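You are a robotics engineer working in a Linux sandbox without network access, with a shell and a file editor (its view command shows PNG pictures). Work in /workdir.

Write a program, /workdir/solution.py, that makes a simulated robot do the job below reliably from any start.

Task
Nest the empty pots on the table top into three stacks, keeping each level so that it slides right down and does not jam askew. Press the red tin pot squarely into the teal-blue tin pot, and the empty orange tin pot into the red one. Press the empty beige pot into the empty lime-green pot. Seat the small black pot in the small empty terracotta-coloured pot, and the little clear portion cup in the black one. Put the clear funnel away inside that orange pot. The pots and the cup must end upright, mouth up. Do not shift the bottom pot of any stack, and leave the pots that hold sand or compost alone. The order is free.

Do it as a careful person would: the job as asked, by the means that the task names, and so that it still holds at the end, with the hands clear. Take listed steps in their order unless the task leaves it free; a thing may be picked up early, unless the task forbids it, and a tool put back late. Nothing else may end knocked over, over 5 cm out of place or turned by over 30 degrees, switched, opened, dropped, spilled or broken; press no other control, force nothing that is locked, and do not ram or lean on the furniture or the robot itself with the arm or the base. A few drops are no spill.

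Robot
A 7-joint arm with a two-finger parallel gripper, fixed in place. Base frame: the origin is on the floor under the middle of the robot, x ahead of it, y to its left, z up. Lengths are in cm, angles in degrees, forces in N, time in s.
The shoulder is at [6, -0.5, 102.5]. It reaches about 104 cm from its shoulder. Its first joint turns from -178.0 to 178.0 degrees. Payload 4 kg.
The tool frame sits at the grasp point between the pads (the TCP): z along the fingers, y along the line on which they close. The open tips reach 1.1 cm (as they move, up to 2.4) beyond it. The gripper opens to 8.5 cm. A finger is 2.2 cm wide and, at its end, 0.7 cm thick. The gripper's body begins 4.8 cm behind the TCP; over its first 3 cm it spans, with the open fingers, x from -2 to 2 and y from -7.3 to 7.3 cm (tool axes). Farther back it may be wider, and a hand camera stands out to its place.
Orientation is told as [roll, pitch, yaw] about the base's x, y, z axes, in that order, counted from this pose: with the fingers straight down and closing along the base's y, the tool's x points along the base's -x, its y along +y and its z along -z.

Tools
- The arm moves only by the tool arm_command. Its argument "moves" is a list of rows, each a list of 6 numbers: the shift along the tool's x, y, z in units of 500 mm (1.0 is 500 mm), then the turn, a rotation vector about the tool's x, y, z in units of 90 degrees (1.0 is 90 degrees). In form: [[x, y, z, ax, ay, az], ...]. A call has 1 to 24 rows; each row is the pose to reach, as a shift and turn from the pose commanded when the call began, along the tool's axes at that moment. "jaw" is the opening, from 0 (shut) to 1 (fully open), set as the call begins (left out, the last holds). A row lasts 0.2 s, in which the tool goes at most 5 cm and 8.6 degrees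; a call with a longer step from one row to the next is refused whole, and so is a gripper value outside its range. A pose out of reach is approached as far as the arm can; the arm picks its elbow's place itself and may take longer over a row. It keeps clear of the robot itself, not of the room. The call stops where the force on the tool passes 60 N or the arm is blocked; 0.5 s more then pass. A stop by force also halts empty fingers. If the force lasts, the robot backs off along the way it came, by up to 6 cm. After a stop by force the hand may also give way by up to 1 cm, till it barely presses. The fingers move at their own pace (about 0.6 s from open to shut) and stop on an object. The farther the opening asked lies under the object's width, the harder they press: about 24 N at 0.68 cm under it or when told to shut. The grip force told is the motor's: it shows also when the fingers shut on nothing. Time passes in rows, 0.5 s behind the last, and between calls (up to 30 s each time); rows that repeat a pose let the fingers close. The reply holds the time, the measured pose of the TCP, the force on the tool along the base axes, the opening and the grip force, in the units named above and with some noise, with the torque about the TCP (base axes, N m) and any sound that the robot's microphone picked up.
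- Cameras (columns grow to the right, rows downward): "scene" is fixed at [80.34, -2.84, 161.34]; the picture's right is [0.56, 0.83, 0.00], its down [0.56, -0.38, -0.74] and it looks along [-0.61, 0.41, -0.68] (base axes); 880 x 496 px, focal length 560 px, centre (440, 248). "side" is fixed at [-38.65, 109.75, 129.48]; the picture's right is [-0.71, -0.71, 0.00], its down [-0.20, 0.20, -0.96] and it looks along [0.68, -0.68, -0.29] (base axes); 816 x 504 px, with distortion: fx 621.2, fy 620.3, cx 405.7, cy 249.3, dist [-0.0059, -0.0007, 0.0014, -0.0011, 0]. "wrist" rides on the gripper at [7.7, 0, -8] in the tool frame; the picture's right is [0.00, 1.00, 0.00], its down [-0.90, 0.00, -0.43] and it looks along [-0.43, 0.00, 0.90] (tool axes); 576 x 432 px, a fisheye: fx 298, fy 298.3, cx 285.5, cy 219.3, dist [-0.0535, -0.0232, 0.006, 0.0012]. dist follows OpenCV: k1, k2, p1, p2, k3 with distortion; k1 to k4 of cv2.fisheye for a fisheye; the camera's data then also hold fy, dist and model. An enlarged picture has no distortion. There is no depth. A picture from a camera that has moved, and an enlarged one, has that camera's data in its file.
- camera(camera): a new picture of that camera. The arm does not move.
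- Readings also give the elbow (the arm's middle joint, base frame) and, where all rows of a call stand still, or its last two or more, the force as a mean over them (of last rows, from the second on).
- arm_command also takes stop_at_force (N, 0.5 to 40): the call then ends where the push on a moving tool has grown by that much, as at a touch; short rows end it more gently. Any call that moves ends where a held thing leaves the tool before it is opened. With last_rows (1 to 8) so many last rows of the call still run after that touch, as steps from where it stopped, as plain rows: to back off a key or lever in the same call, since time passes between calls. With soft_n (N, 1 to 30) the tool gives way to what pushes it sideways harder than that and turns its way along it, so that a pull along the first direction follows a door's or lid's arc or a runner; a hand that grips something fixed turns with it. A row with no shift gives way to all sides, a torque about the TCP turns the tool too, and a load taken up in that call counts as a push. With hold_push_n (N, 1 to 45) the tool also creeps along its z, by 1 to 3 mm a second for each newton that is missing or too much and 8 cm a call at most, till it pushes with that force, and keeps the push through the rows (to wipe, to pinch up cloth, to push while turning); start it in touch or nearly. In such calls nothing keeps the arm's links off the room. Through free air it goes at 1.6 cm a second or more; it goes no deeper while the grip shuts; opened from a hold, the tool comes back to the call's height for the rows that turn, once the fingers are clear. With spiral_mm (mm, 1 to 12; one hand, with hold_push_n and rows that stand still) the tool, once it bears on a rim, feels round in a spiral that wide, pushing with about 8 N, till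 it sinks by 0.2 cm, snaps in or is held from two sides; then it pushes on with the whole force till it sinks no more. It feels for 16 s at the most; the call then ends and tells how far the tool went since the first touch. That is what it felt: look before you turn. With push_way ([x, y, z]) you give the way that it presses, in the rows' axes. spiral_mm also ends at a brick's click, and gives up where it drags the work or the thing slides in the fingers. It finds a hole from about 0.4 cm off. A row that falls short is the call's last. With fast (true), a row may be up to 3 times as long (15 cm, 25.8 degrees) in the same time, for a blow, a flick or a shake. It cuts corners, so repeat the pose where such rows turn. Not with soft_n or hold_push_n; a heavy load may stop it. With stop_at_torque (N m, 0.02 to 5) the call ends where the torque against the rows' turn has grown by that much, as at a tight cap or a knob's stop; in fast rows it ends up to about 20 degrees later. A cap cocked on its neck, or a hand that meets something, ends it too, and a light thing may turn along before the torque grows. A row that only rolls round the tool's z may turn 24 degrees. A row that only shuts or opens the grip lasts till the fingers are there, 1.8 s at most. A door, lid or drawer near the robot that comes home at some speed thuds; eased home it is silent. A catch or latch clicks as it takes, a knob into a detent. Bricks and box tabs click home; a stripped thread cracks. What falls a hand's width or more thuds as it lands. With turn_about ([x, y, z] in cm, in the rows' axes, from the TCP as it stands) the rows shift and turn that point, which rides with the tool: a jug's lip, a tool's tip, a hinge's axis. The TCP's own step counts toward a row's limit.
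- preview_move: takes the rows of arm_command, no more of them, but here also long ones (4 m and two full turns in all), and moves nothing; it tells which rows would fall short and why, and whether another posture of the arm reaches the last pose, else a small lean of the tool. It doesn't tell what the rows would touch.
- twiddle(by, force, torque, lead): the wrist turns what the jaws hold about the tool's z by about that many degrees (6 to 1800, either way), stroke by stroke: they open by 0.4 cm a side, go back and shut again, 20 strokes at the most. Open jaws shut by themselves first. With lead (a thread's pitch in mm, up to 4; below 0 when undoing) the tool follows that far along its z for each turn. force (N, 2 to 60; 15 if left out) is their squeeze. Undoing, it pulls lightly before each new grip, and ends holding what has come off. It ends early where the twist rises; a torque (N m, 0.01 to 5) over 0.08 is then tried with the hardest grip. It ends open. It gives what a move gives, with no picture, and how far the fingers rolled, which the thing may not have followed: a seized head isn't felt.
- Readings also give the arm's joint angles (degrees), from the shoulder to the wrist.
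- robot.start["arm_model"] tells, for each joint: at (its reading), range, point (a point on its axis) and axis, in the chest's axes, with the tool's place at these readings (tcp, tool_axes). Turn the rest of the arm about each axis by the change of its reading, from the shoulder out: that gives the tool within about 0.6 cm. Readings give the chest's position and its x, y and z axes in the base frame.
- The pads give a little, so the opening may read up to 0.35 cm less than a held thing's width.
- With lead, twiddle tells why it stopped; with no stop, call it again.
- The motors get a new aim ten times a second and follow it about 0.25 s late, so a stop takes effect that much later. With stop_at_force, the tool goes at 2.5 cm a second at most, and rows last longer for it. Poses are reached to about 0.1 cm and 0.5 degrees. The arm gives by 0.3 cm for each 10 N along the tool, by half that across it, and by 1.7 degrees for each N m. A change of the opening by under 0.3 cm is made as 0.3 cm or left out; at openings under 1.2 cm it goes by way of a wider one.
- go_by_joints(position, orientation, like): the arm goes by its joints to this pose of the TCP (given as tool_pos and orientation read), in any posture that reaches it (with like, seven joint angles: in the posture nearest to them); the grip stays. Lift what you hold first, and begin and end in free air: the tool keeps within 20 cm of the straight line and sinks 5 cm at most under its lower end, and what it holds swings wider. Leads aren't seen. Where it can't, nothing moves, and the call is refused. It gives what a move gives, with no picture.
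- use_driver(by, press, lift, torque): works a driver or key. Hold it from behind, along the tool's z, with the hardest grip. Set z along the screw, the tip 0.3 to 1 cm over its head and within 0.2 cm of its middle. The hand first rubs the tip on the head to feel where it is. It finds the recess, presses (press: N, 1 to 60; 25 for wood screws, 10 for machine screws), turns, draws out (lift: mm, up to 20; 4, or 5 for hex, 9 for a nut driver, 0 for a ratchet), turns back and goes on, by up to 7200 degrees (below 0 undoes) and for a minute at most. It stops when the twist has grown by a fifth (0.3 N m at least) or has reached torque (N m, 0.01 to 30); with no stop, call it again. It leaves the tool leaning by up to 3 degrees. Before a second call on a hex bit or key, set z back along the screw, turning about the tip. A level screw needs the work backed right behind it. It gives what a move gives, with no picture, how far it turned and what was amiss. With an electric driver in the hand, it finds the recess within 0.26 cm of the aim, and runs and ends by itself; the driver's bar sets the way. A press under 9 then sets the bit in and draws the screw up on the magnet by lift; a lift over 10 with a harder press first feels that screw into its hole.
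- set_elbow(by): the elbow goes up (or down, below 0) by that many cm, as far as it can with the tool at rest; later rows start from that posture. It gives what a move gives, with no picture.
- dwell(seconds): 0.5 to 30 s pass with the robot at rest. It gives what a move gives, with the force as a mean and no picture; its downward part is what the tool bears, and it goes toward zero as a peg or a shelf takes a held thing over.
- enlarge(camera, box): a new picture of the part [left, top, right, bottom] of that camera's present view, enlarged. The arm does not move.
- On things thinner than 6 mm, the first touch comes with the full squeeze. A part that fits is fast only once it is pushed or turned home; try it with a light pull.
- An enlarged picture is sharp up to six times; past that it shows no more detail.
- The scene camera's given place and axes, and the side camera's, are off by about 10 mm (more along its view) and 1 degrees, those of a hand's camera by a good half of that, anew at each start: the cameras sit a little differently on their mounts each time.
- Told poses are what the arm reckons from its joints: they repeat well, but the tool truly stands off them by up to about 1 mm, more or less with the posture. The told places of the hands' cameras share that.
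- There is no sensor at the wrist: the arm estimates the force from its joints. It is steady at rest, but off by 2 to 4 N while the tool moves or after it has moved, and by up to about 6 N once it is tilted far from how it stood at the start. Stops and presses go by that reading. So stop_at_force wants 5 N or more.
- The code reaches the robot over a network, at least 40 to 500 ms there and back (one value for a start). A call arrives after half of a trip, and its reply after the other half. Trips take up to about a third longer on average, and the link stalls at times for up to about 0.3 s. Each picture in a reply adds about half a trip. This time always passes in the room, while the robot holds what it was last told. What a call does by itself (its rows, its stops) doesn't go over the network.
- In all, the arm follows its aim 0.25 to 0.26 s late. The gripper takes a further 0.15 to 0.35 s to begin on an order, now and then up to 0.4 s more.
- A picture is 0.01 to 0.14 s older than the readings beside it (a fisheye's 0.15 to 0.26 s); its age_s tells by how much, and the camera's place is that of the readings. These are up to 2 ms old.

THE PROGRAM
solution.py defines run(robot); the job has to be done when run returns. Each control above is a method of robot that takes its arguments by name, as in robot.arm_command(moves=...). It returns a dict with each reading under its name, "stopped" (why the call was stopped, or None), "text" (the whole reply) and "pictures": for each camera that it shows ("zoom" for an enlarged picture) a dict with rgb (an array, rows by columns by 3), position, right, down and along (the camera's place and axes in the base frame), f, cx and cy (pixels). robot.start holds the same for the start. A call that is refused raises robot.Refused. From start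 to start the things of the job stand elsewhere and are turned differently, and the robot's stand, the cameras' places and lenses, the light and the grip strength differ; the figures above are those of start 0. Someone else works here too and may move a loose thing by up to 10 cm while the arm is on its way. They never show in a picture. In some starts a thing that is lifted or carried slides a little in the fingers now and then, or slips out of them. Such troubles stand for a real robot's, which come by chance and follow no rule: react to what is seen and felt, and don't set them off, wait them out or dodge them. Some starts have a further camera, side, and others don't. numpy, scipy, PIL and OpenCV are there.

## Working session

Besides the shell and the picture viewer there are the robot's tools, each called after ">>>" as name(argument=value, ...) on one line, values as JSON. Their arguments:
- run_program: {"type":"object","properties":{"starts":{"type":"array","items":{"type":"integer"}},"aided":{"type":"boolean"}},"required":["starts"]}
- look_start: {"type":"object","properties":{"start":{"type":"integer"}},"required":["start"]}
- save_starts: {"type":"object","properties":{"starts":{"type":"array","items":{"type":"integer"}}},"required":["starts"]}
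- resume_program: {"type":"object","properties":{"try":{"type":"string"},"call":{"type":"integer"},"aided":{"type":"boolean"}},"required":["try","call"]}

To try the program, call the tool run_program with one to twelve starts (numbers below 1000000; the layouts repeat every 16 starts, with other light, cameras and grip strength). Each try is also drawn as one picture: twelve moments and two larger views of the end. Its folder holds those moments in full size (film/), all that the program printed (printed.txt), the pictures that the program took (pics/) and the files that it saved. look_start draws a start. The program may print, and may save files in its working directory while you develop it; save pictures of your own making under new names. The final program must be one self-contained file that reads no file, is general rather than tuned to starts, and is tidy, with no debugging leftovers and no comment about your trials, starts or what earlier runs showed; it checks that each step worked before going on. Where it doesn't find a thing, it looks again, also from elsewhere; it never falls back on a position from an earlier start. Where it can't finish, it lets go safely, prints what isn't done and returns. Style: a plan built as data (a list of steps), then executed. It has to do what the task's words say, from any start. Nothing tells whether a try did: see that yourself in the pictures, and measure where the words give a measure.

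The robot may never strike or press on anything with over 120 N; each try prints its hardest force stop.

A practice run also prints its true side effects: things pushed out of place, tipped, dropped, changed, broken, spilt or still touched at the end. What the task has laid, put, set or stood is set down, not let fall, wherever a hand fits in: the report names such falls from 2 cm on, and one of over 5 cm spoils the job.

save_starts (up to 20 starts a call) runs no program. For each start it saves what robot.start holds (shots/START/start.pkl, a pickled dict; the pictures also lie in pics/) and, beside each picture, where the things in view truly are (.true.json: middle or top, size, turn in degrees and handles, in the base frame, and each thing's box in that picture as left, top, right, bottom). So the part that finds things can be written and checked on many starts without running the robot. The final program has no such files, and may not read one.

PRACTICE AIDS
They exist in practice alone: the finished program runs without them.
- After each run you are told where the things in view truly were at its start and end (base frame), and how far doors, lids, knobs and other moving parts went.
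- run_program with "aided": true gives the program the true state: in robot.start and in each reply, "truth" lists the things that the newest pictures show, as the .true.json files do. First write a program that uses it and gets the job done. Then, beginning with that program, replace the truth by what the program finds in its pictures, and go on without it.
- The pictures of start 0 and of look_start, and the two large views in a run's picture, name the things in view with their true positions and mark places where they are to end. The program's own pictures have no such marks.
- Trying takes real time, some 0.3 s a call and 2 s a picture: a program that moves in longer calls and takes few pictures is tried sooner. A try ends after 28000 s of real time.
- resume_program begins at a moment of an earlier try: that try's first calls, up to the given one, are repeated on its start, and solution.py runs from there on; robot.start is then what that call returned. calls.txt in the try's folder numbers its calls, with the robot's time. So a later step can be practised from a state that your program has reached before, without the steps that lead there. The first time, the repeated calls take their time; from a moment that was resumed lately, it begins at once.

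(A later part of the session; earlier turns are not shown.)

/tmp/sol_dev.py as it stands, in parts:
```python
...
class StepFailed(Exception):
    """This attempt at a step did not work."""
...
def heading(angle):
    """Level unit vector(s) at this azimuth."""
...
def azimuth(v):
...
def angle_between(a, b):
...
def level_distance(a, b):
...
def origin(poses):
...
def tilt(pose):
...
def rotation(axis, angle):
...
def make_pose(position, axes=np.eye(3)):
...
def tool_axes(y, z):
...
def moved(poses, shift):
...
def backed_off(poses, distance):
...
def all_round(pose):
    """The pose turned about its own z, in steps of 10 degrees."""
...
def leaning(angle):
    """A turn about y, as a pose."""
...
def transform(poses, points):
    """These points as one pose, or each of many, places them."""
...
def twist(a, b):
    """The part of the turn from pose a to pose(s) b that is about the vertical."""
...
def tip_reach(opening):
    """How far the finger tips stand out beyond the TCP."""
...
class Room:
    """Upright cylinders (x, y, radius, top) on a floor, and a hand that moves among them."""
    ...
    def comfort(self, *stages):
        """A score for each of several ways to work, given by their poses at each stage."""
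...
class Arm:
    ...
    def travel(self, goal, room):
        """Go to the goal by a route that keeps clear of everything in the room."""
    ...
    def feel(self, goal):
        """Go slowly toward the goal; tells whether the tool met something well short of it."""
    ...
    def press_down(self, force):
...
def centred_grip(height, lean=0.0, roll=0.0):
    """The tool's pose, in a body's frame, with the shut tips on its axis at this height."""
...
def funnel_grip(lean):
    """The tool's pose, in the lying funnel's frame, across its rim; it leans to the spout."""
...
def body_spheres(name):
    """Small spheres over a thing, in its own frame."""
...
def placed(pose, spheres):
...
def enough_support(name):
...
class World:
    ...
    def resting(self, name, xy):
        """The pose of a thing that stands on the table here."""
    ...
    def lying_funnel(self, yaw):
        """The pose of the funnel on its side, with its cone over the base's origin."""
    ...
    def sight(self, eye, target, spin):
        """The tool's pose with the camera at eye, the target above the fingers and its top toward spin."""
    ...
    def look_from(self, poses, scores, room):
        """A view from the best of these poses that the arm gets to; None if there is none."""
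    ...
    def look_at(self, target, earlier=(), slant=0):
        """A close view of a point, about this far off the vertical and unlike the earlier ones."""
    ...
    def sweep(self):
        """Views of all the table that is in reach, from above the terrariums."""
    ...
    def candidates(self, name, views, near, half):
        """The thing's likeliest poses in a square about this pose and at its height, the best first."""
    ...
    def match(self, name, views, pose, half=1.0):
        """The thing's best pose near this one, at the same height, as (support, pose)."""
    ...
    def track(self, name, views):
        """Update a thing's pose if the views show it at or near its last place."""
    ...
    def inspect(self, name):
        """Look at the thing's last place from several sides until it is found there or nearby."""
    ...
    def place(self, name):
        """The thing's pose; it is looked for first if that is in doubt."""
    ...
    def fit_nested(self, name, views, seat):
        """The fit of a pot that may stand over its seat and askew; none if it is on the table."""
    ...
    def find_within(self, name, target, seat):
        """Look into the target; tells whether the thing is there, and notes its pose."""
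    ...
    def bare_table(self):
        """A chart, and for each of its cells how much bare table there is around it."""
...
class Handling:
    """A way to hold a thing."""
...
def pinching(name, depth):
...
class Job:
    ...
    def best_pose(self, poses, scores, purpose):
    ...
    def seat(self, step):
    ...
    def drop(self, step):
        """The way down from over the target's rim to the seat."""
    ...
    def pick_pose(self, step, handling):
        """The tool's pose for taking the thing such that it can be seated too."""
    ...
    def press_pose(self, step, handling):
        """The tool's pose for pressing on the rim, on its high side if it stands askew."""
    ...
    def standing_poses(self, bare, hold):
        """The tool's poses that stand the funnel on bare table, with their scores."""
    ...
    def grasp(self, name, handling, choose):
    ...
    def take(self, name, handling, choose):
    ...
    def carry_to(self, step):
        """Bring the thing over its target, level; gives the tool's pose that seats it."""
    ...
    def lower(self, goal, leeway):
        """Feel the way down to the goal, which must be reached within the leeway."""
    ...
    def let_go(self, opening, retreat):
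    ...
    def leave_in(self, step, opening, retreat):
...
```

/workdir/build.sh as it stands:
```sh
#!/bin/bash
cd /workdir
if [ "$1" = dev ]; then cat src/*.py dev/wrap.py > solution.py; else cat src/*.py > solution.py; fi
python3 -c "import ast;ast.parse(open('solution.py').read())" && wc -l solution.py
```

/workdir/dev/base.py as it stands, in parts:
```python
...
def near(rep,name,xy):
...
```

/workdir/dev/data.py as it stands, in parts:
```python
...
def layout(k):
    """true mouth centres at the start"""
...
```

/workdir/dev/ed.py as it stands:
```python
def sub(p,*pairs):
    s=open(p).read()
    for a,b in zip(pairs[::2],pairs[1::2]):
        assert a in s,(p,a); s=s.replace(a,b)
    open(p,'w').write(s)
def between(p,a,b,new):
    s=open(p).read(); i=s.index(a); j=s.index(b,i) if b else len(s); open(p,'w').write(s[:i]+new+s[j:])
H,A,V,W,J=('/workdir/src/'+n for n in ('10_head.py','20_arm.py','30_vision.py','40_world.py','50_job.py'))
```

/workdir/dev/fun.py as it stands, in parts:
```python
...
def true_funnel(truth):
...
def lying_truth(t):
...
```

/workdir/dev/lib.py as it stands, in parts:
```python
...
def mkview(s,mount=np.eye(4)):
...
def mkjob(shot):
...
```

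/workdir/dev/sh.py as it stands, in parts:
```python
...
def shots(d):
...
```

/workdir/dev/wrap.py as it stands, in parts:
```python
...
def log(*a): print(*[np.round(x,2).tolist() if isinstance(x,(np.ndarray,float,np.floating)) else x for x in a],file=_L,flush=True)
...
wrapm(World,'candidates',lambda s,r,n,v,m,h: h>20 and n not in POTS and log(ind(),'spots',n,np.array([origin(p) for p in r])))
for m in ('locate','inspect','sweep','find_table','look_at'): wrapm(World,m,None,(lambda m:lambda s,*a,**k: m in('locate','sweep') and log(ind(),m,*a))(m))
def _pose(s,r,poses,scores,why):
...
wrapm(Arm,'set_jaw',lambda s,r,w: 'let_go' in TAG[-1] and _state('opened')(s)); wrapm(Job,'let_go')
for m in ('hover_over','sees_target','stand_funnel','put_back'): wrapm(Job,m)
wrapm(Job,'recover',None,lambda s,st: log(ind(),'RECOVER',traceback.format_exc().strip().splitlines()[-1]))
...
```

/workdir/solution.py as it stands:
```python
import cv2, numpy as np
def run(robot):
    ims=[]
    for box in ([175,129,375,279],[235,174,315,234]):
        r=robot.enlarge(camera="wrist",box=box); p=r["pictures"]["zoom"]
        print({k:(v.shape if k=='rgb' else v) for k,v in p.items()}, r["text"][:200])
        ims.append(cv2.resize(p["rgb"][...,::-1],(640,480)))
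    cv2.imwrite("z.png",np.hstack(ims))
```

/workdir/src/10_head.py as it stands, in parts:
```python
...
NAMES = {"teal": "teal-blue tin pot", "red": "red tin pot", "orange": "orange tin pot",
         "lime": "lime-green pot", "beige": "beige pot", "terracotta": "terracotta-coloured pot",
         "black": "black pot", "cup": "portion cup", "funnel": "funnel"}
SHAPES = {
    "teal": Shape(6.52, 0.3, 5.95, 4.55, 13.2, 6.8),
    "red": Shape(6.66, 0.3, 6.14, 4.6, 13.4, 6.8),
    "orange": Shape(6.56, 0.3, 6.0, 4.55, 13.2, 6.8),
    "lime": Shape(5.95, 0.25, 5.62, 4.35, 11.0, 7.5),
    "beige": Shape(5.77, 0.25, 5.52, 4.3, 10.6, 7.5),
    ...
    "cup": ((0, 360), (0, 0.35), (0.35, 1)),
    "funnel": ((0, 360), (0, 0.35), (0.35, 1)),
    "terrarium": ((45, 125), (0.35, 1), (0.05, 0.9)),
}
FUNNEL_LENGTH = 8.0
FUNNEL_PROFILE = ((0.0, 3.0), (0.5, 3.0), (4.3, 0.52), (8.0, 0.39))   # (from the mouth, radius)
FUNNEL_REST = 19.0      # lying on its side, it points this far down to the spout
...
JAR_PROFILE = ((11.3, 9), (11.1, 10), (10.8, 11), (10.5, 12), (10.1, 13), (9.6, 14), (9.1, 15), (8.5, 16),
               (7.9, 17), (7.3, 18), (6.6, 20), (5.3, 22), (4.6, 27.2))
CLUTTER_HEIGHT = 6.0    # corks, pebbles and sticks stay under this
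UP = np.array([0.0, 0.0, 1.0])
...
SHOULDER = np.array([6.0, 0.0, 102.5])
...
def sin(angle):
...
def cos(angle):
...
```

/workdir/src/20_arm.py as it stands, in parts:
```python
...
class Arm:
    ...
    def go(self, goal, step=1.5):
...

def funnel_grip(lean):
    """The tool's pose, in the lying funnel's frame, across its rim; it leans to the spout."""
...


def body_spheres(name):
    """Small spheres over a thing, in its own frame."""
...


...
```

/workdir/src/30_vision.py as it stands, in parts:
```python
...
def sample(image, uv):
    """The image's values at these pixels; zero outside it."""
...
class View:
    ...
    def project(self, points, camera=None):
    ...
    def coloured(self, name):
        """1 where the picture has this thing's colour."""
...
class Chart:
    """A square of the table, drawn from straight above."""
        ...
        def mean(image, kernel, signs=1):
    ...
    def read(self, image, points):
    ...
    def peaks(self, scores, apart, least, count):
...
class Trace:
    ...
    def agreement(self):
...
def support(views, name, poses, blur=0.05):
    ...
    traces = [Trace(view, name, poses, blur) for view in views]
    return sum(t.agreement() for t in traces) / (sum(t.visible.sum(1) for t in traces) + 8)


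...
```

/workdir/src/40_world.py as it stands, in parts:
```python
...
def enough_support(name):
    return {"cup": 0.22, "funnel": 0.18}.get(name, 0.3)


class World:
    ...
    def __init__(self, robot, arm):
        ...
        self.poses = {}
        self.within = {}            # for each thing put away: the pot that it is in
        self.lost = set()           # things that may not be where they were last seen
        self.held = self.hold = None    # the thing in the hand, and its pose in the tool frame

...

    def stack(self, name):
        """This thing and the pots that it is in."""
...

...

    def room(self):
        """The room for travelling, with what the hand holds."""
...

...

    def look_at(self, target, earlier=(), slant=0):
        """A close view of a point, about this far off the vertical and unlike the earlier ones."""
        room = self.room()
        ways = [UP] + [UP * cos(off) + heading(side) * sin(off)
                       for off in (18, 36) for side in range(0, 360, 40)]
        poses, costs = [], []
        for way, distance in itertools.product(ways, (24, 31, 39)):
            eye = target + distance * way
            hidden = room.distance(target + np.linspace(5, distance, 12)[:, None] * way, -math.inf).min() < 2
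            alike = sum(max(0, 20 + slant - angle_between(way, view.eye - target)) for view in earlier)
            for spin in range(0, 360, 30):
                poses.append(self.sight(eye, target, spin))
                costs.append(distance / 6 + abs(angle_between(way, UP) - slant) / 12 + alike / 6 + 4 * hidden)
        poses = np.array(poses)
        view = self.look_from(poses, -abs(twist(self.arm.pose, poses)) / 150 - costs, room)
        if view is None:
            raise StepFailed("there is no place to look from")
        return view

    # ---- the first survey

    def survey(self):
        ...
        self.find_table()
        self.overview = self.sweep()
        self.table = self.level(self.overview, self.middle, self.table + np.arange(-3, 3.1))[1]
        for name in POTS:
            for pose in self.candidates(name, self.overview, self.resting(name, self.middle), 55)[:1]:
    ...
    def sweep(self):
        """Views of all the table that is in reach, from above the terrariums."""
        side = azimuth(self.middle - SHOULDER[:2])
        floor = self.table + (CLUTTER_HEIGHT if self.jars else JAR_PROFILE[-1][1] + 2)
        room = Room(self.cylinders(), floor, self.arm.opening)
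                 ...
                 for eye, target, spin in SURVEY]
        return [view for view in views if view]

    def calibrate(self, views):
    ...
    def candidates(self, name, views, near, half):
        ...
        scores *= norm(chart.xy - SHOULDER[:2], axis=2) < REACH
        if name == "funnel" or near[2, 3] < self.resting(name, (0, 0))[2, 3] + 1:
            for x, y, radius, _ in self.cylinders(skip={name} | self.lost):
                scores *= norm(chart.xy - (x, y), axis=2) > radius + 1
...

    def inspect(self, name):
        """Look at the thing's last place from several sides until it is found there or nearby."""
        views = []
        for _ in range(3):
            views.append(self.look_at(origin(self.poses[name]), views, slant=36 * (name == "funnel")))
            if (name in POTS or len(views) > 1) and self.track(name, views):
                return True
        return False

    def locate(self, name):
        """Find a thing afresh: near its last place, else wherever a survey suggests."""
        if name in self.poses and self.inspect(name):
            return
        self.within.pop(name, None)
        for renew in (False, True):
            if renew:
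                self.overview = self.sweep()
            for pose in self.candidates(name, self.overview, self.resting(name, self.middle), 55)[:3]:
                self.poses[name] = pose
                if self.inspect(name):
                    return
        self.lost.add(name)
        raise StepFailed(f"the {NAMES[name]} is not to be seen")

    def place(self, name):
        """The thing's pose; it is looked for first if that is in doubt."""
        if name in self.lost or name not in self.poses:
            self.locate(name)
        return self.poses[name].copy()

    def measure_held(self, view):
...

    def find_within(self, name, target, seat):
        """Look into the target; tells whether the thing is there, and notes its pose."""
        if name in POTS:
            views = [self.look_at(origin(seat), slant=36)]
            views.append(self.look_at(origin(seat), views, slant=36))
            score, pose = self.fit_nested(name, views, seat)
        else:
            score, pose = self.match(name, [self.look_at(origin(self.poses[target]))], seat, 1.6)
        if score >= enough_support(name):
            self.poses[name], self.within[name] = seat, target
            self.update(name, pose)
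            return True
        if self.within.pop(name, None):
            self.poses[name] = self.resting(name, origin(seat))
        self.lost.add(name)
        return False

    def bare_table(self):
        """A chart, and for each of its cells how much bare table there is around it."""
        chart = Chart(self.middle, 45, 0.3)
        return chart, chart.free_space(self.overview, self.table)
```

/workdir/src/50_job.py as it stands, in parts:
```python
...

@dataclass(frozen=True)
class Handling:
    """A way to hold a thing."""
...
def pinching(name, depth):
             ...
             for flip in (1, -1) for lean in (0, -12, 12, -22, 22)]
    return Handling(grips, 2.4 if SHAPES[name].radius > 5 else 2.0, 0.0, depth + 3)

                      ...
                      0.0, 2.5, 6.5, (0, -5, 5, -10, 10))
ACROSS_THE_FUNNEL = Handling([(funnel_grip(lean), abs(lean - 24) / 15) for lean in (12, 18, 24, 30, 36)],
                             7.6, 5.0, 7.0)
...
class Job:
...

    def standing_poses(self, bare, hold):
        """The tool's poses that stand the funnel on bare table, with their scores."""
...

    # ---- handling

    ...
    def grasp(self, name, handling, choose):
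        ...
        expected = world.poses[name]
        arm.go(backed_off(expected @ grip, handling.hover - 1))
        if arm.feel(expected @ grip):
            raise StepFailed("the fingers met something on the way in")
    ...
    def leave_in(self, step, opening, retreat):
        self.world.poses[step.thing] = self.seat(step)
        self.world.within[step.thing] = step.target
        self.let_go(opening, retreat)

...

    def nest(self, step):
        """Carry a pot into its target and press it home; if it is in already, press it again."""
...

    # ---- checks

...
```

```bash
cd /workdir && cat > /tmp/e.py <<'EOF'
exec(open('/workdir/dev/ed.py').read())
sub(H,'''    "funnel": ((0, 360), (0, 0.35), (0.35, 1)),
''','''    "funnel": ((0, 360), (0, 0.5), (0.2, 1)),
''')
sub(V,'''    return sum(t.agreement() for t in traces) / (sum(t.visible.sum(1) for t in traces) + 8)''',
'''    doubt = 50 if name == "funnel" else 8      # a few points may agree by chance
    return sum(t.agreement() for t in traces) / (sum(t.visible.sum(1) for t in traces) + doubt)''')
between(A,'def funnel_grip(','def body_spheres(','''def lying_grip(along, beyond, opening, lean, roll=0.0):
    """The tool's pose, in the lying funnel's frame, across a point of its axis; it leans to the spout."""
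    down = np.array([cos(lean - FUNNEL_REST), 0, -sin(lean - FUNNEL_REST)])
    pose = make_pose(UP * along + down * (beyond - tip_reach(opening)), tool_axes(heading(-90), down))
    return make_pose(0, rotation(UP, roll)) @ pose


''')
sub(W,'''"funnel": 0.18}''','''"funnel": 0.16}''',
'''        self.within = {}            # for each thing put away: the pot that it is in
''','''        self.sweeps = 0
''')
between(W,'    def stack(','    def room(','''    def centre(self, name):
        return transform(self.poses[name], 2.5 * UP * (name == "funnel"))

    def is_raised(self, name, pose):
        return tilt(pose) < 45 and pose[2, 3] > self.resting(name, (0, 0))[2, 3] + 1

    def stack(self, name):
        """This thing and all that is nested with it."""
        return [other for other in self.poses if other == name or
                (other != self.held and level_distance(self.centre(other), self.centre(name)) < 2.5)]

    def update(self, name, pose):
        """Note where a thing is; a stack moves as a whole."""
        if self.is_raised(name, pose) and level_distance(origin(pose), origin(self.poses[name])) > 1.5:
            for member in self.stack(name):
                self.poses[member][:2, 3] = pose[:2, 3]
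        self.poses[name] = pose
        self.lost.discard(name)

    def cylinders(self, skip=()):
        found = [(x, y, radius, self.table + height) for x, y in self.jars for radius, height in JAR_PROFILE]
        for name, pose in self.poses.items():
            if name in skip or name == self.held:
                continue
            if name in SHAPES:
                radius, top = SHAPES[name].radius, pose[2, 3]
            else:
                radius, top = 4.0, pose[2, 3] + max(3.0, FUNNEL_LENGTH * pose[2, 2])
            found.append((*self.centre(name)[:2], radius + (10 if name in self.lost else 0), top))
        return found

''')
between(W,'    def look_at(','    # ---- the first survey','''    def look_at(self, target, earlier=(), slant=0):
        """A close, free view of a point, about this far off the vertical and unlike the earlier ones."""
        screens = Room([c for c in self.cylinders(skip=self.lost) if level_distance(c, target) > 2.5], 0, 0)
        around = target + 2.5 * heading(np.arange(0, 360, 60))
        ways = [UP] + [UP * cos(off) + heading(side) * sin(off)
                       for off in (18, 36, 48) for side in range(0, 360, 30)]
        poses, costs = [], []
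        for way, distance in itertools.product(ways, (24, 31, 39)):
            eye = target + distance * way
            hidden = (screens.distance(np.linspace(around, [eye] * 6, 20)[1:], 0).min(0) < 0).mean()
            alike = sum(max(0, 20 + slant - angle_between(way, view.eye - target)) for view in earlier)
            poses.append(self.sight(eye, target, 0))
            costs.append(distance / 6 + abs(angle_between(way, UP) - slant) / 12 + alike / 8 + 15 * hidden)
        poses = np.concatenate([self.spun(pose, target) for pose in poses])
        scores = -abs(twist(self.arm.pose, poses)) / 150 - np.repeat(costs, len(poses) // len(costs))
        view = self.look_from(poses, scores, self.room())
        if view is None:
            raise StepFailed("there is no place to look from")
        return view

''')
sub(W,'''            poses.append(self.sight(eye, target, 0))
            costs.append(distance / 6 + abs(angle_between(way, UP) - slant) / 12 + alike / 8 + 15 * hidden)
        poses = np.concatenate([self.spun(pose, target) for pose in poses])
        scores = -abs(twist(self.arm.pose, poses)) / 150 - np.repeat(costs, len(poses) // len(costs))
        view = self.look_from(poses, scores, self.room())
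''','''            cost = distance / 6 + abs(angle_between(way, UP) - slant) / 12 + alike / 8 + 15 * hidden
            for spin in range(0, 360, 30):
                poses.append(self.sight(eye, target, spin))
                costs.append(cost)
        poses = np.array(poses)
        view = self.look_from(poses, -abs(twist(self.arm.pose, poses)) / 150 - costs, self.room())
''',
'''        self.overview = self.sweep()
        self.table =''','''        self.sweep()
        self.table =''',
'''        """Views of all the table that is in reach, from above the terrariums."""
        side = azimuth(self.middle - SHOULDER[:2])
''','''        """Renew the overview of the table from above the terrariums, each time from other places."""
        side = azimuth(self.middle - SHOULDER[:2]) + (0, 4, -4)[self.sweeps % 3]
        self.sweeps += 1
''','''        return [view for view in views if view]
''','''        self.overview = [view for view in views if view]
        if not self.overview:
            raise StepFailed("there is no place to look from")
''',
'''        if name == "funnel" or near[2, 3] < self.resting(name, (0, 0))[2, 3] + 1:
''','''        if not self.is_raised(name, near):
''',
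'''        chart = Chart(self.middle, 45, 0.3)
        return chart, chart.free''','''        self.sweep()
        chart = Chart(self.middle, 45, 0.3)
        return chart, chart.free''')
between(W,'    def inspect(','    def place(','''    def inspect(self, name):
        """Look at the thing's last place from several sides until it is found there or nearby."""
        views = []
        slant, count = (45, 4) if name == "funnel" else (0, 3)    # from straight above the table glares
        with contextlib.suppress(StepFailed):
            for _ in range(count):
                views.append(self.look_at(self.centre(name), views, slant))
                if (name in POTS or len(views) > 1) and self.track(name, views):
                    return True
        return False

    def seek(self, name):
        """Inspect the places that the overview suggests for a thing."""
        known = dict(self.poses)
        for pose in self.candidates(name, self.overview, self.resting(name, self.middle), 55)[:3]:
            self.poses[name] = pose
            if self.inspect(name):
                return True
        self.poses = known
        return False

    def locate(self, name):
        """Find a thing afresh: near its last place, else anywhere."""
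        if self.inspect(name) if name in self.poses else self.seek(name):
            return
        self.sweep()
        if not self.seek(name):
            raise StepFailed(f"the {NAMES[name]} is not to be seen")

''')
between(W,'    def find_within(','    def bare_table(','''    def find_within(self, name, target, seat):
        """Look into the target; tells whether the thing is there, and notes its pose."""
        if name in POTS:
            views = [self.look_at(origin(seat), slant=36)]
            views.append(self.look_at(origin(seat), views, slant=36))
            score, pose = self.fit_nested(name, views, seat)
        elif name == "cup":
            score, pose = self.match(name, [self.look_at(self.centre(target))], seat, 1.6)
        else:       # the funnel shows pale against the pot's bottom, however it lies
            view = self.look_at(self.centre(target))
            bottom = np.vstack([origin(seat) + r * heading(np.arange(0, 360, 10)) for r in (1, 2, 2.6, 3.2)])
            score, pose = sample(view.coloured(name), view.project(bottom)).mean(), seat
        found = score >= enough_support(name)
        if found:
            self.poses[name] = seat
            self.update(name, pose)
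        else:
            self.lost.add(name)
            if self.is_raised(name, self.poses[name]):
                self.poses[name] = self.resting(name, self.centre(name))
        return found

''')

sub(J,'0.0, depth + 3)','0.0, depth + 1.6)',
'''        arm.go(backed_off(expected @ grip, handling.hover - 1))
''','''        arm.go(backed_off(expected @ grip, handling.hover - 0.4))
''','''        self.world.within[step.thing] = step.target
''','')
between(J,'ACROSS_THE_FUNNEL =','@dataclass(frozen=True)\nclass Step','''ACROSS_THE_FUNNEL = Handling([(lying_grip(0.45, 1.1, 6, lean), abs(lean - 24) / 15)
                              for lean in range(12, 37, 6)], 7.6, 5.0, 7.0)
# Where there is no room for that, one of these takes the funnel out into the open.
MAKESHIFTS = (
    Handling([(lying_grip(0.45, 1.1, 6, lean, roll), abs(lean) / 30 + abs(roll) / 15)
              for lean in range(-24, 37, 12) for roll in (0, -12, 12)], 7.2, 5.0, 7.0),
    Handling([(lying_grip(5.6, 0.8 - abs(lean) / 70, 0.9, lean), abs(lean) / 30)
              for lean in range(-20, 41, 10)], 2.6, 0.0, 7.0))
BY_THE_SPOUT = Handling([(centred_grip(FUNNEL_LENGTH - 1.8, lean), abs(lean) / 4)
                         for lean in (0, -7, 7, -14, 14)], 3.0, 0.0, 5.0)


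''')
between(J,'    def standing_poses(','    # ---- handling','''    def funnel_picks(self, handling):
        """The tool's poses for taking the lying funnel, with their scores."""
        poses = np.array([self.world.poses["funnel"] @ grip for grip, _ in handling.grips])
        room = Room(self.world.cylinders(skip=["funnel"]), -math.inf, handling.free)
        scores = room.comfort(poses, backed_off(poses, handling.hover), moved(poses, LIFT * UP))
        return poses, scores - [cost for _, cost in handling.grips]

    def table_pose(self, bare, attitude, next_grips):
        """The tool's pose that sets the funnel down on bare table where one of the next grips fits.

        The funnel's attitude and the next grips are given for a funnel at the base's origin.
        """
        world, (chart, space) = self.world, bare
        room = Room(world.cylinders(), -math.inf, ACROSS_THE_FUNNEL.free)
        all_poses, scores = [np.eye(4)[None]], [[-math.inf]]
        for cell in chart.peaks(space, 4, 4.5, 16):
            spots = all_round(make_pose((*chart.xy[cell], 0)))
            poses = spots @ attitude @ inv(world.hold)
            centres = transform(poses, room.spheres[:, :3])
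            clear = (np.maximum(centres[..., 2] - world.table - CLUTTER_HEIGHT, chart.read(space, centres))
                     - room.spheres[:, 3]).min(1)
            later = np.max([room.comfort(spots @ grip, backed_off(spots @ grip, LIFT)) for grip in next_grips], 0)
            all_poses.append(poses)
            scores.append(room.comfort(poses, backed_off(poses, LIFT), moved(poses, LIFT * UP))
                          + later + np.minimum(clear, 2.0) + min(space[cell], 9) / 2)
        return self.best_pose(np.concatenate(all_poses), np.concatenate(scores), "to set it down")

''')
between(J,'    def nest(','    # ---- checks','''    def is_nested(self, step):
        """Find the thing and its target; tells whether they stand at one place."""
        world = self.world
        world.place(step.target)
        pose = world.place(step.thing)
        nested = step.target in world.stack(step.thing)
        if nested and not world.is_raised(step.thing, pose):
            world.poses[step.thing] = self.seat(step)
        return nested

    def nest(self, step):
        """Carry a pot into its target and press it home; if it is in already, press it again."""
        if self.is_nested(step):
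            handling = pinching(step.thing, 1.4)
            self.grasp(step.thing, handling, lambda: self.press_pose(step, handling))
        else:
            # The outer finger has to stay above the target's rim.
            handling = pinching(step.thing, min(RISE[step.thing] - 0.4, 3.0))
            self.take(step.thing, handling, lambda: self.pick_pose(step, handling))
            self.lower(self.carry_to(step), 1.5)
        self.arm.press_down(step.force)
        self.leave_in(step, 1.8, handling.hover + 1.5)

    def seat_cup(self, step):
        """Carry the cup into its pot; if it is in already, take hold of it there and seat it."""
        if self.is_nested(step):
            self.grasp("cup", IN_THE_CUP, lambda: self.press_pose(step, IN_THE_CUP))
            self.arm.feel(moved(self.arm.pose, -0.5 * UP))
        else:
            self.take("cup", IN_THE_CUP, lambda: self.pick_pose(step, IN_THE_CUP))
            self.lower(moved(self.carry_to(step), -0.3 * UP), 1.2)
        self.leave_in(step, IN_THE_CUP.free, LIFT)

    def right_funnel(self):
        """Stand the lying funnel on its mouth, or else lay it where there is room for that."""
        arm, world = self.arm, self.world
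        bare = world.bare_table()
        handling = next((way for way in (ACROSS_THE_FUNNEL, *MAKESHIFTS)
                         if self.funnel_picks(way)[1].max() > -math.inf), ACROSS_THE_FUNNEL)
        self.take("funnel", handling, lambda: self.best_pose(*self.funnel_picks(handling), "to take it"))
        if handling is ACROSS_THE_FUNNEL:
            height = world.table + FUNNEL_PROFILE[0][1] * sin(STANDING_LEAN)
            attitude = moved(leaning(STANDING_LEAN), height * UP)
            grips = all_round(world.resting("funnel", (0, 0)))[::9] @ BY_THE_SPOUT.grips[0][0]
        else:
            attitude = world.lying_funnel(0)
            grips = [attitude @ ACROSS_THE_FUNNEL.grips[2][0]]
        goal = self.table_pose(bare, attitude, grips)
        arm.travel(moved(goal, LIFT * UP), world.room())
        self.lower(goal, 1.5)
        pose = arm.pose @ world.hold
        world.poses["funnel"] = pose if tilt(pose) > 45 else world.resting("funnel", transform(pose, -1.6 * UP))
        self.let_go(handling.free, LIFT)
        world.lost.add("funnel")

    def put_funnel_away(self, step):
        if self.is_nested(step):
            return
        for _ in range(2):
            if tilt(self.world.place("funnel")) > 45:
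                self.right_funnel()

        def choose():
            if tilt(self.world.poses["funnel"]) > 45:
                raise StepFailed("it does not stand")
            return self.pick_pose(step, BY_THE_SPOUT)

        self.take("funnel", BY_THE_SPOUT, choose)
        self.lower(moved(self.carry_to(step), -0.2 * UP), 1.5)
        self.leave_in(step, 1.6, self.drop(step) - 2)

''')
sub('/workdir/dev/wrap.py',"'stand_funnel'","'right_funnel'","('locate','inspect',","('locate','seek','inspect',")
EOF
python3 /tmp/e.py && grep -n "within\b" src/*.py | grep -v '"""' ; ./build.sh dev; cat > /tmp/t.py <<'EOF'
exec(open('/workdir/dev/fun.py').read())
S=shots('runs/024_start39'); k=len(S)-1
for k in (min(i for i,s in enumerate(S) if 'locate:funnel' in s['tag'])+3,len(S)-1):
    j=mkjob(S[k]); print([j.funnel_picks(h)[1] for h in (ACROSS_THE_FUNNEL,*MAKESHIFTS)])
F=j.world.lying_funnel(0)
for g,_ in MAKESHIFTS[1].grips: print(transform(F@g,np.array([[1.1,0,tip_reach(.9)],[-1.1,0,tip_reach(.9)]]))[:,2]-j.world.table,end=' ')
print()
for g,_ in MAKESHIFTS[0].grips: print(round((transform(F@g,np.array([[x,y,tip_reach(6)] for x in (-1.1,1.1) for y in (-4.3,4.3)]))[:,2]-j.world.table).min(),2),end=' ')
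print()
for i in (32,33,34):
    v=mkview(S[i],S[i]['mount']); print(support([v],'beige',S[i]['pose']@S[i]['held'][1] if i==32 else make_pose((35.3,45.15,98.6))))
for d,i in (('runs/024_start42',71),('runs/024_start37',100),('runs/011_start0',58)):
    S=shots(d); i=[n for n,s in enumerate(S) if 'find_within:funnel' in s['tag']][0]; v=mkview(S[i],S[i]['mount']); c=origin(S[i]['poses']['orange'])-13*UP
    bottom = np.vstack([c + r * heading(np.arange(0, 360, 10)) for r in (1, 2, 2.6, 3.2)]); print(sample(v.coloured('funnel'),v.project(bottom)).mean())
EOF
python3 /tmp/t.py
```

```text
src/40_world.py:321:    def find_within(self, name, target, seat):
src/50_job.py:317:        return self.world.find_within(step.thing, step.target, self.seat(step))
1678 solution.py
[array([3.19, 4.16, 4.29, 3.08, -inf]), array([-inf, -inf, -inf, -inf, -inf, -inf, 2.92, -inf, -inf, 3.59, 1.78, 2.76, 3.57, -inf, 3.42, -inf, -inf, 2.19]), array([-inf, -inf, 3.59, -inf, -inf, -inf, -inf])]
[array([-inf, -inf, -inf, -inf, -inf]), array([-inf, -inf, -inf, -inf, -inf, -inf, -inf, -inf, -inf, -inf, -inf, -inf, -inf, -inf, -inf, -inf, -inf, -inf]), array([-inf, -inf, -inf, -inf, -inf, -inf, -inf])]
[0.96 0.21] [0.61 0.23] [0.27 0.27] [0.23 0.61] [0.21 0.96] [0.2 1.3] [0.19 1.6 ] 
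1.29 0.48 0.48 1.44 0.63 0.63 1.64 0.81 0.81 1.44 0.61 0.61 1.29 0.47 0.47 1.21 0.39 0.39 
[0.4]
[0.47]
[0.55]
0.4713745
0.0
0.8836534
```

```bash
cd /workdir && cat > /tmp/e.py <<'EOF'
exec(open('/workdir/dev/ed.py').read())
between(A,'def lying_grip(','def body_spheres(','''def lying_grip(along, beyond, opening, lean, roll=0.0, flip=1):
    """The tool's pose, in the lying funnel's frame, across a point of its axis; it leans to the spout."""
    down = np.array([cos(lean - FUNNEL_REST), 0, -sin(lean - FUNNEL_REST)])
    axes = tool_axes(flip * heading(-90), down)
    return make_pose(0, rotation(UP, roll)) @ make_pose(UP * along + down * (beyond - tip_reach(opening)), axes)


''')
between(J,'MAKESHIFTS = (','BY_THE_SPOUT =','''MAKESHIFTS = (
    Handling([(lying_grip(0.45, 1.1, 6, lean, roll, flip), abs(lean) / 30 + abs(roll) / 15)
              for lean in range(-24, 37, 12) for roll in (0, -12, 12) for flip in (1, -1)], 7.2, 5.0, 7.0),
    Handling([(lying_grip(5.6, 0.8 - abs(lean) / 70, 0.9, lean, roll, flip), abs(lean) / 30 + abs(roll) / 15)
              for lean in range(-20, 41, 10) for roll in (0, -10, 10) for flip in (1, -1)], 2.4, 0.0, 7.0))
''')
EOF
python3 /tmp/e.py; cat > dev/t_room.py <<'EOF'
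exec(open('/workdir/dev/fun.py').read())
rng=np.random.default_rng(0); from collections import Counter
ORDER=[s.thing for s in PLAN]
def ok(f):
    try: f(); return True
    except StepFailed: return False
C={}
for d in ['runs/024_start42','runs/024_start37','runs/023_start31','runs/023_start19']:
    S=shots(d); k=max(i for i,s in enumerate(S) if s['tag'].startswith('look_at'))+1; j=mkjob(S[k]); w=j.world; k0=int(d.split('start')[1]); L=layout(k0)
    w.poses['cup']=w.resting('cup',L['cup']); T=lying_truth([true_funnel(s['truth']) for s in S if true_funnel(s['truth'])][0]); w.poses['funnel']=T
    for st in PLAN:
        base={n:p.copy() for n,p in w.poses.items()}
        for who in (st.thing,st.target):
          for trial in range(40 if st.thing in('funnel','cup') else 8):
            for _ in range(100):
                w.poses={n:p.copy() for n,p in base.items()}; mem=w.stack(who); sh=heading(rng.uniform(0,360))*rng.uniform(4,10)
                for m in mem: w.poses[m]=moved(w.poses[m],sh)
                if who=='funnel' and trial%2:
                    w.poses[who]=moved(w.lying_funnel(rng.uniform(0,360)),w.centre(who)*[1,1,0])
                pts=placed(w.poses[who],body_spheres(who))[:,:3]; pts[:,2]=86
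                if Room(w.cylinders(skip=mem),0,0).distance(pts,0).min()>0.5: break
            if st.thing=='funnel' and who=='funnel':
                r=[j.funnel_picks(h)[1].max()>-math.inf for h in (ACROSS_THE_FUNNEL,*MAKESHIFTS)]; r=r.index(True) if any(r) else 'NONE'
                C.setdefault('lying'+'-turned'*(trial%2),Counter())[r]+=1
            else:
                if st.thing=='funnel': w.poses['funnel']=w.resting('funnel',origin(L0['red']))
                h={'cup':IN_THE_CUP,'funnel':BY_THE_SPOUT}.get(st.thing) or pinching(st.thing,min(RISE[st.thing]-.4,3))
                if st.thing!='funnel' or level_distance(origin(w.poses['funnel']),origin(w.poses['orange']))>11:
                    C.setdefault(st.thing+':'+who,Counter())[ok(lambda:j.pick_pose(st,h))]+=1
        w.poses=base
        if st.thing=='red': L0=dict(base)
        w.poses=dict(base); w.poses[st.thing]=j.seat(st)
for k,v in C.items(): print(k,dict(v))
EOF
time python3 dev/t_room.py
```

```text
red:red {True: 32}
red:teal {True: 32}
orange:orange {True: 32}
orange:red {True: 32}
beige:beige {True: 32}
beige:lime {True: 32}
black:black {True: 32}
black:terracotta {True: 32}
cup:cup {True: 160}
cup:black {True: 160}
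lying {2: 4, 1: 24, 0: 19, 'NONE': 33}
lying-turned {0: 15, 1: 23, 'NONE': 23, 2: 19}
funnel:orange {True: 160}
real	5m59.517s
user	5m58.148s
sys	0m0.513s
```

```bash
cd /workdir && cat > dev/t_lying.py <<'EOF'
exec(open('/workdir/dev/fun.py').read())
rng=np.random.default_rng(0); from collections import Counter
def wall(phi,lean,flip):
    out=heading(phi); down=UP*cos(33)-out*sin(33); normal=out*cos(33)+UP*sin(33)
    axes=tool_axes(flip*normal,down)@rotation((0,1,0),lean)
    return make_pose(out*3.0+0.5*UP+down*0.9-tip_reach(.5)*axes[:,2],axes)
WALL=Handling([(wall(180+p,l,f),0) for p in (-50,-25,0,25,50) for l in (-30,-15,0,15,30) for f in (1,-1)],2.0,0,4.0)
C={}; im=np.full((700,1400,3),255,np.uint8)
for n,d in enumerate(['runs/024_start42','runs/023_start31']):
    S=shots(d); k=max(i for i,s in enumerate(S) if s['tag'].startswith('look_at'))+1; j=mkjob(S[k]); w=j.world
    T=lying_truth([true_funnel(s['truth']) for s in S if true_funnel(s['truth'])][0]); w.poses['funnel']=T
    for st in PLAN[:-1]: w.poses[st.thing]=j.seat(st)
    c0=w.centre('funnel'); px=lambda p:(int(350+700*n+(p[0]-c0[0])*14),int(350-(p[1]-c0[1])*14))
    for x,y,r,t in w.cylinders(['funnel']):
        if level_distance((x,y),c0)<26: cv2.circle(im,px((x,y)),int(r*14),(150,150,150),1)
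    for trial in range(300):
        sh=heading(rng.uniform(0,360))*rng.uniform(4,8); w.poses['funnel']=moved(T,sh)
        if trial%2: w.poses['funnel']=moved(w.lying_funnel(rng.uniform(0,360)),w.centre('funnel')*[1,1,0])
        pts=placed(w.poses['funnel'],body_spheres('funnel'))[:,:3]; pts[:,2]=86
        cl=Room(w.cylinders(skip=['funnel']),0,0).distance(pts,0).min()
        if cl<0.5: continue
        r=[j.funnel_picks(h)[1].max()>-math.inf for h in (ACROSS_THE_FUNNEL,*MAKESHIFTS,WALL)]; r=r.index(True) if any(r) else 4
        C.setdefault((trial%2,min(int(cl//1.5),3)),Counter())[r]+=1
        col=[(0,180,0),(200,200,0),(255,0,0),(200,0,200),(0,0,255)][r]; P=w.poses['funnel']
        cv2.line(im,px(origin(P)),px(transform(P,4*UP)),col,1); cv2.circle(im,px(origin(P)),3,col,-1)
for k in sorted(C): print(k,sorted(C[k].items()))
cv2.imwrite('v/a.png',im)
EOF
time python3 dev/t_lying.py
```

```text
(0, 0) [(0, 10), (1, 13), (2, 1), (3, 2), (4, 13)]
(0, 1) [(0, 34), (1, 16), (2, 1), (3, 7), (4, 9)]
(0, 2) [(0, 18), (1, 20), (2, 3), (3, 6), (4, 2)]
(0, 3) [(0, 2)]
(1, 0) [(0, 8), (1, 8), (2, 9), (3, 4), (4, 12)]
(1, 1) [(0, 21), (1, 23), (2, 8), (3, 12), (4, 13)]
(1, 2) [(0, 11), (1, 11), (2, 4), (3, 1)]
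(1, 3) [(1, 3)]
real	0m11.117s
user	0m10.955s
sys	0m0.245s
```

View /workdir/v/a.png

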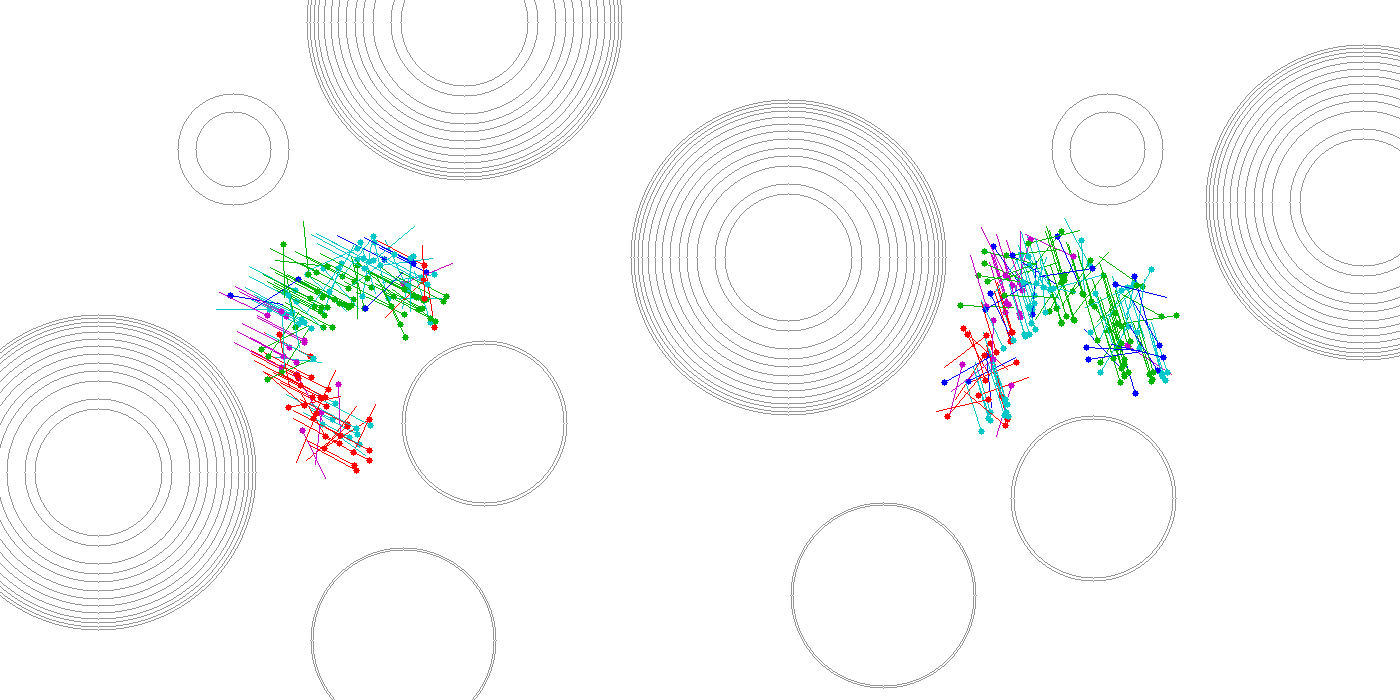

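```bash
cd /workdir && ./build.sh dev && cat > dev/sum.sh <<'EOF'
#!/bin/bash
# short digest of a run
for d in /workdir/runs/$1*; do echo "### $(basename $d)"; grep "RECOVER\|Traceback\|Error\|thud\|NOROUTE\|SHORT\|False\|leaves\|left the" $d/log.txt | cut -c1-150 | sed 's/<run_path>.StepFailed://; s/  */ /g' | head -${2:-12}; done
EOF
chmod +x dev/sum.sh
```

```text
1678 solution.py
```

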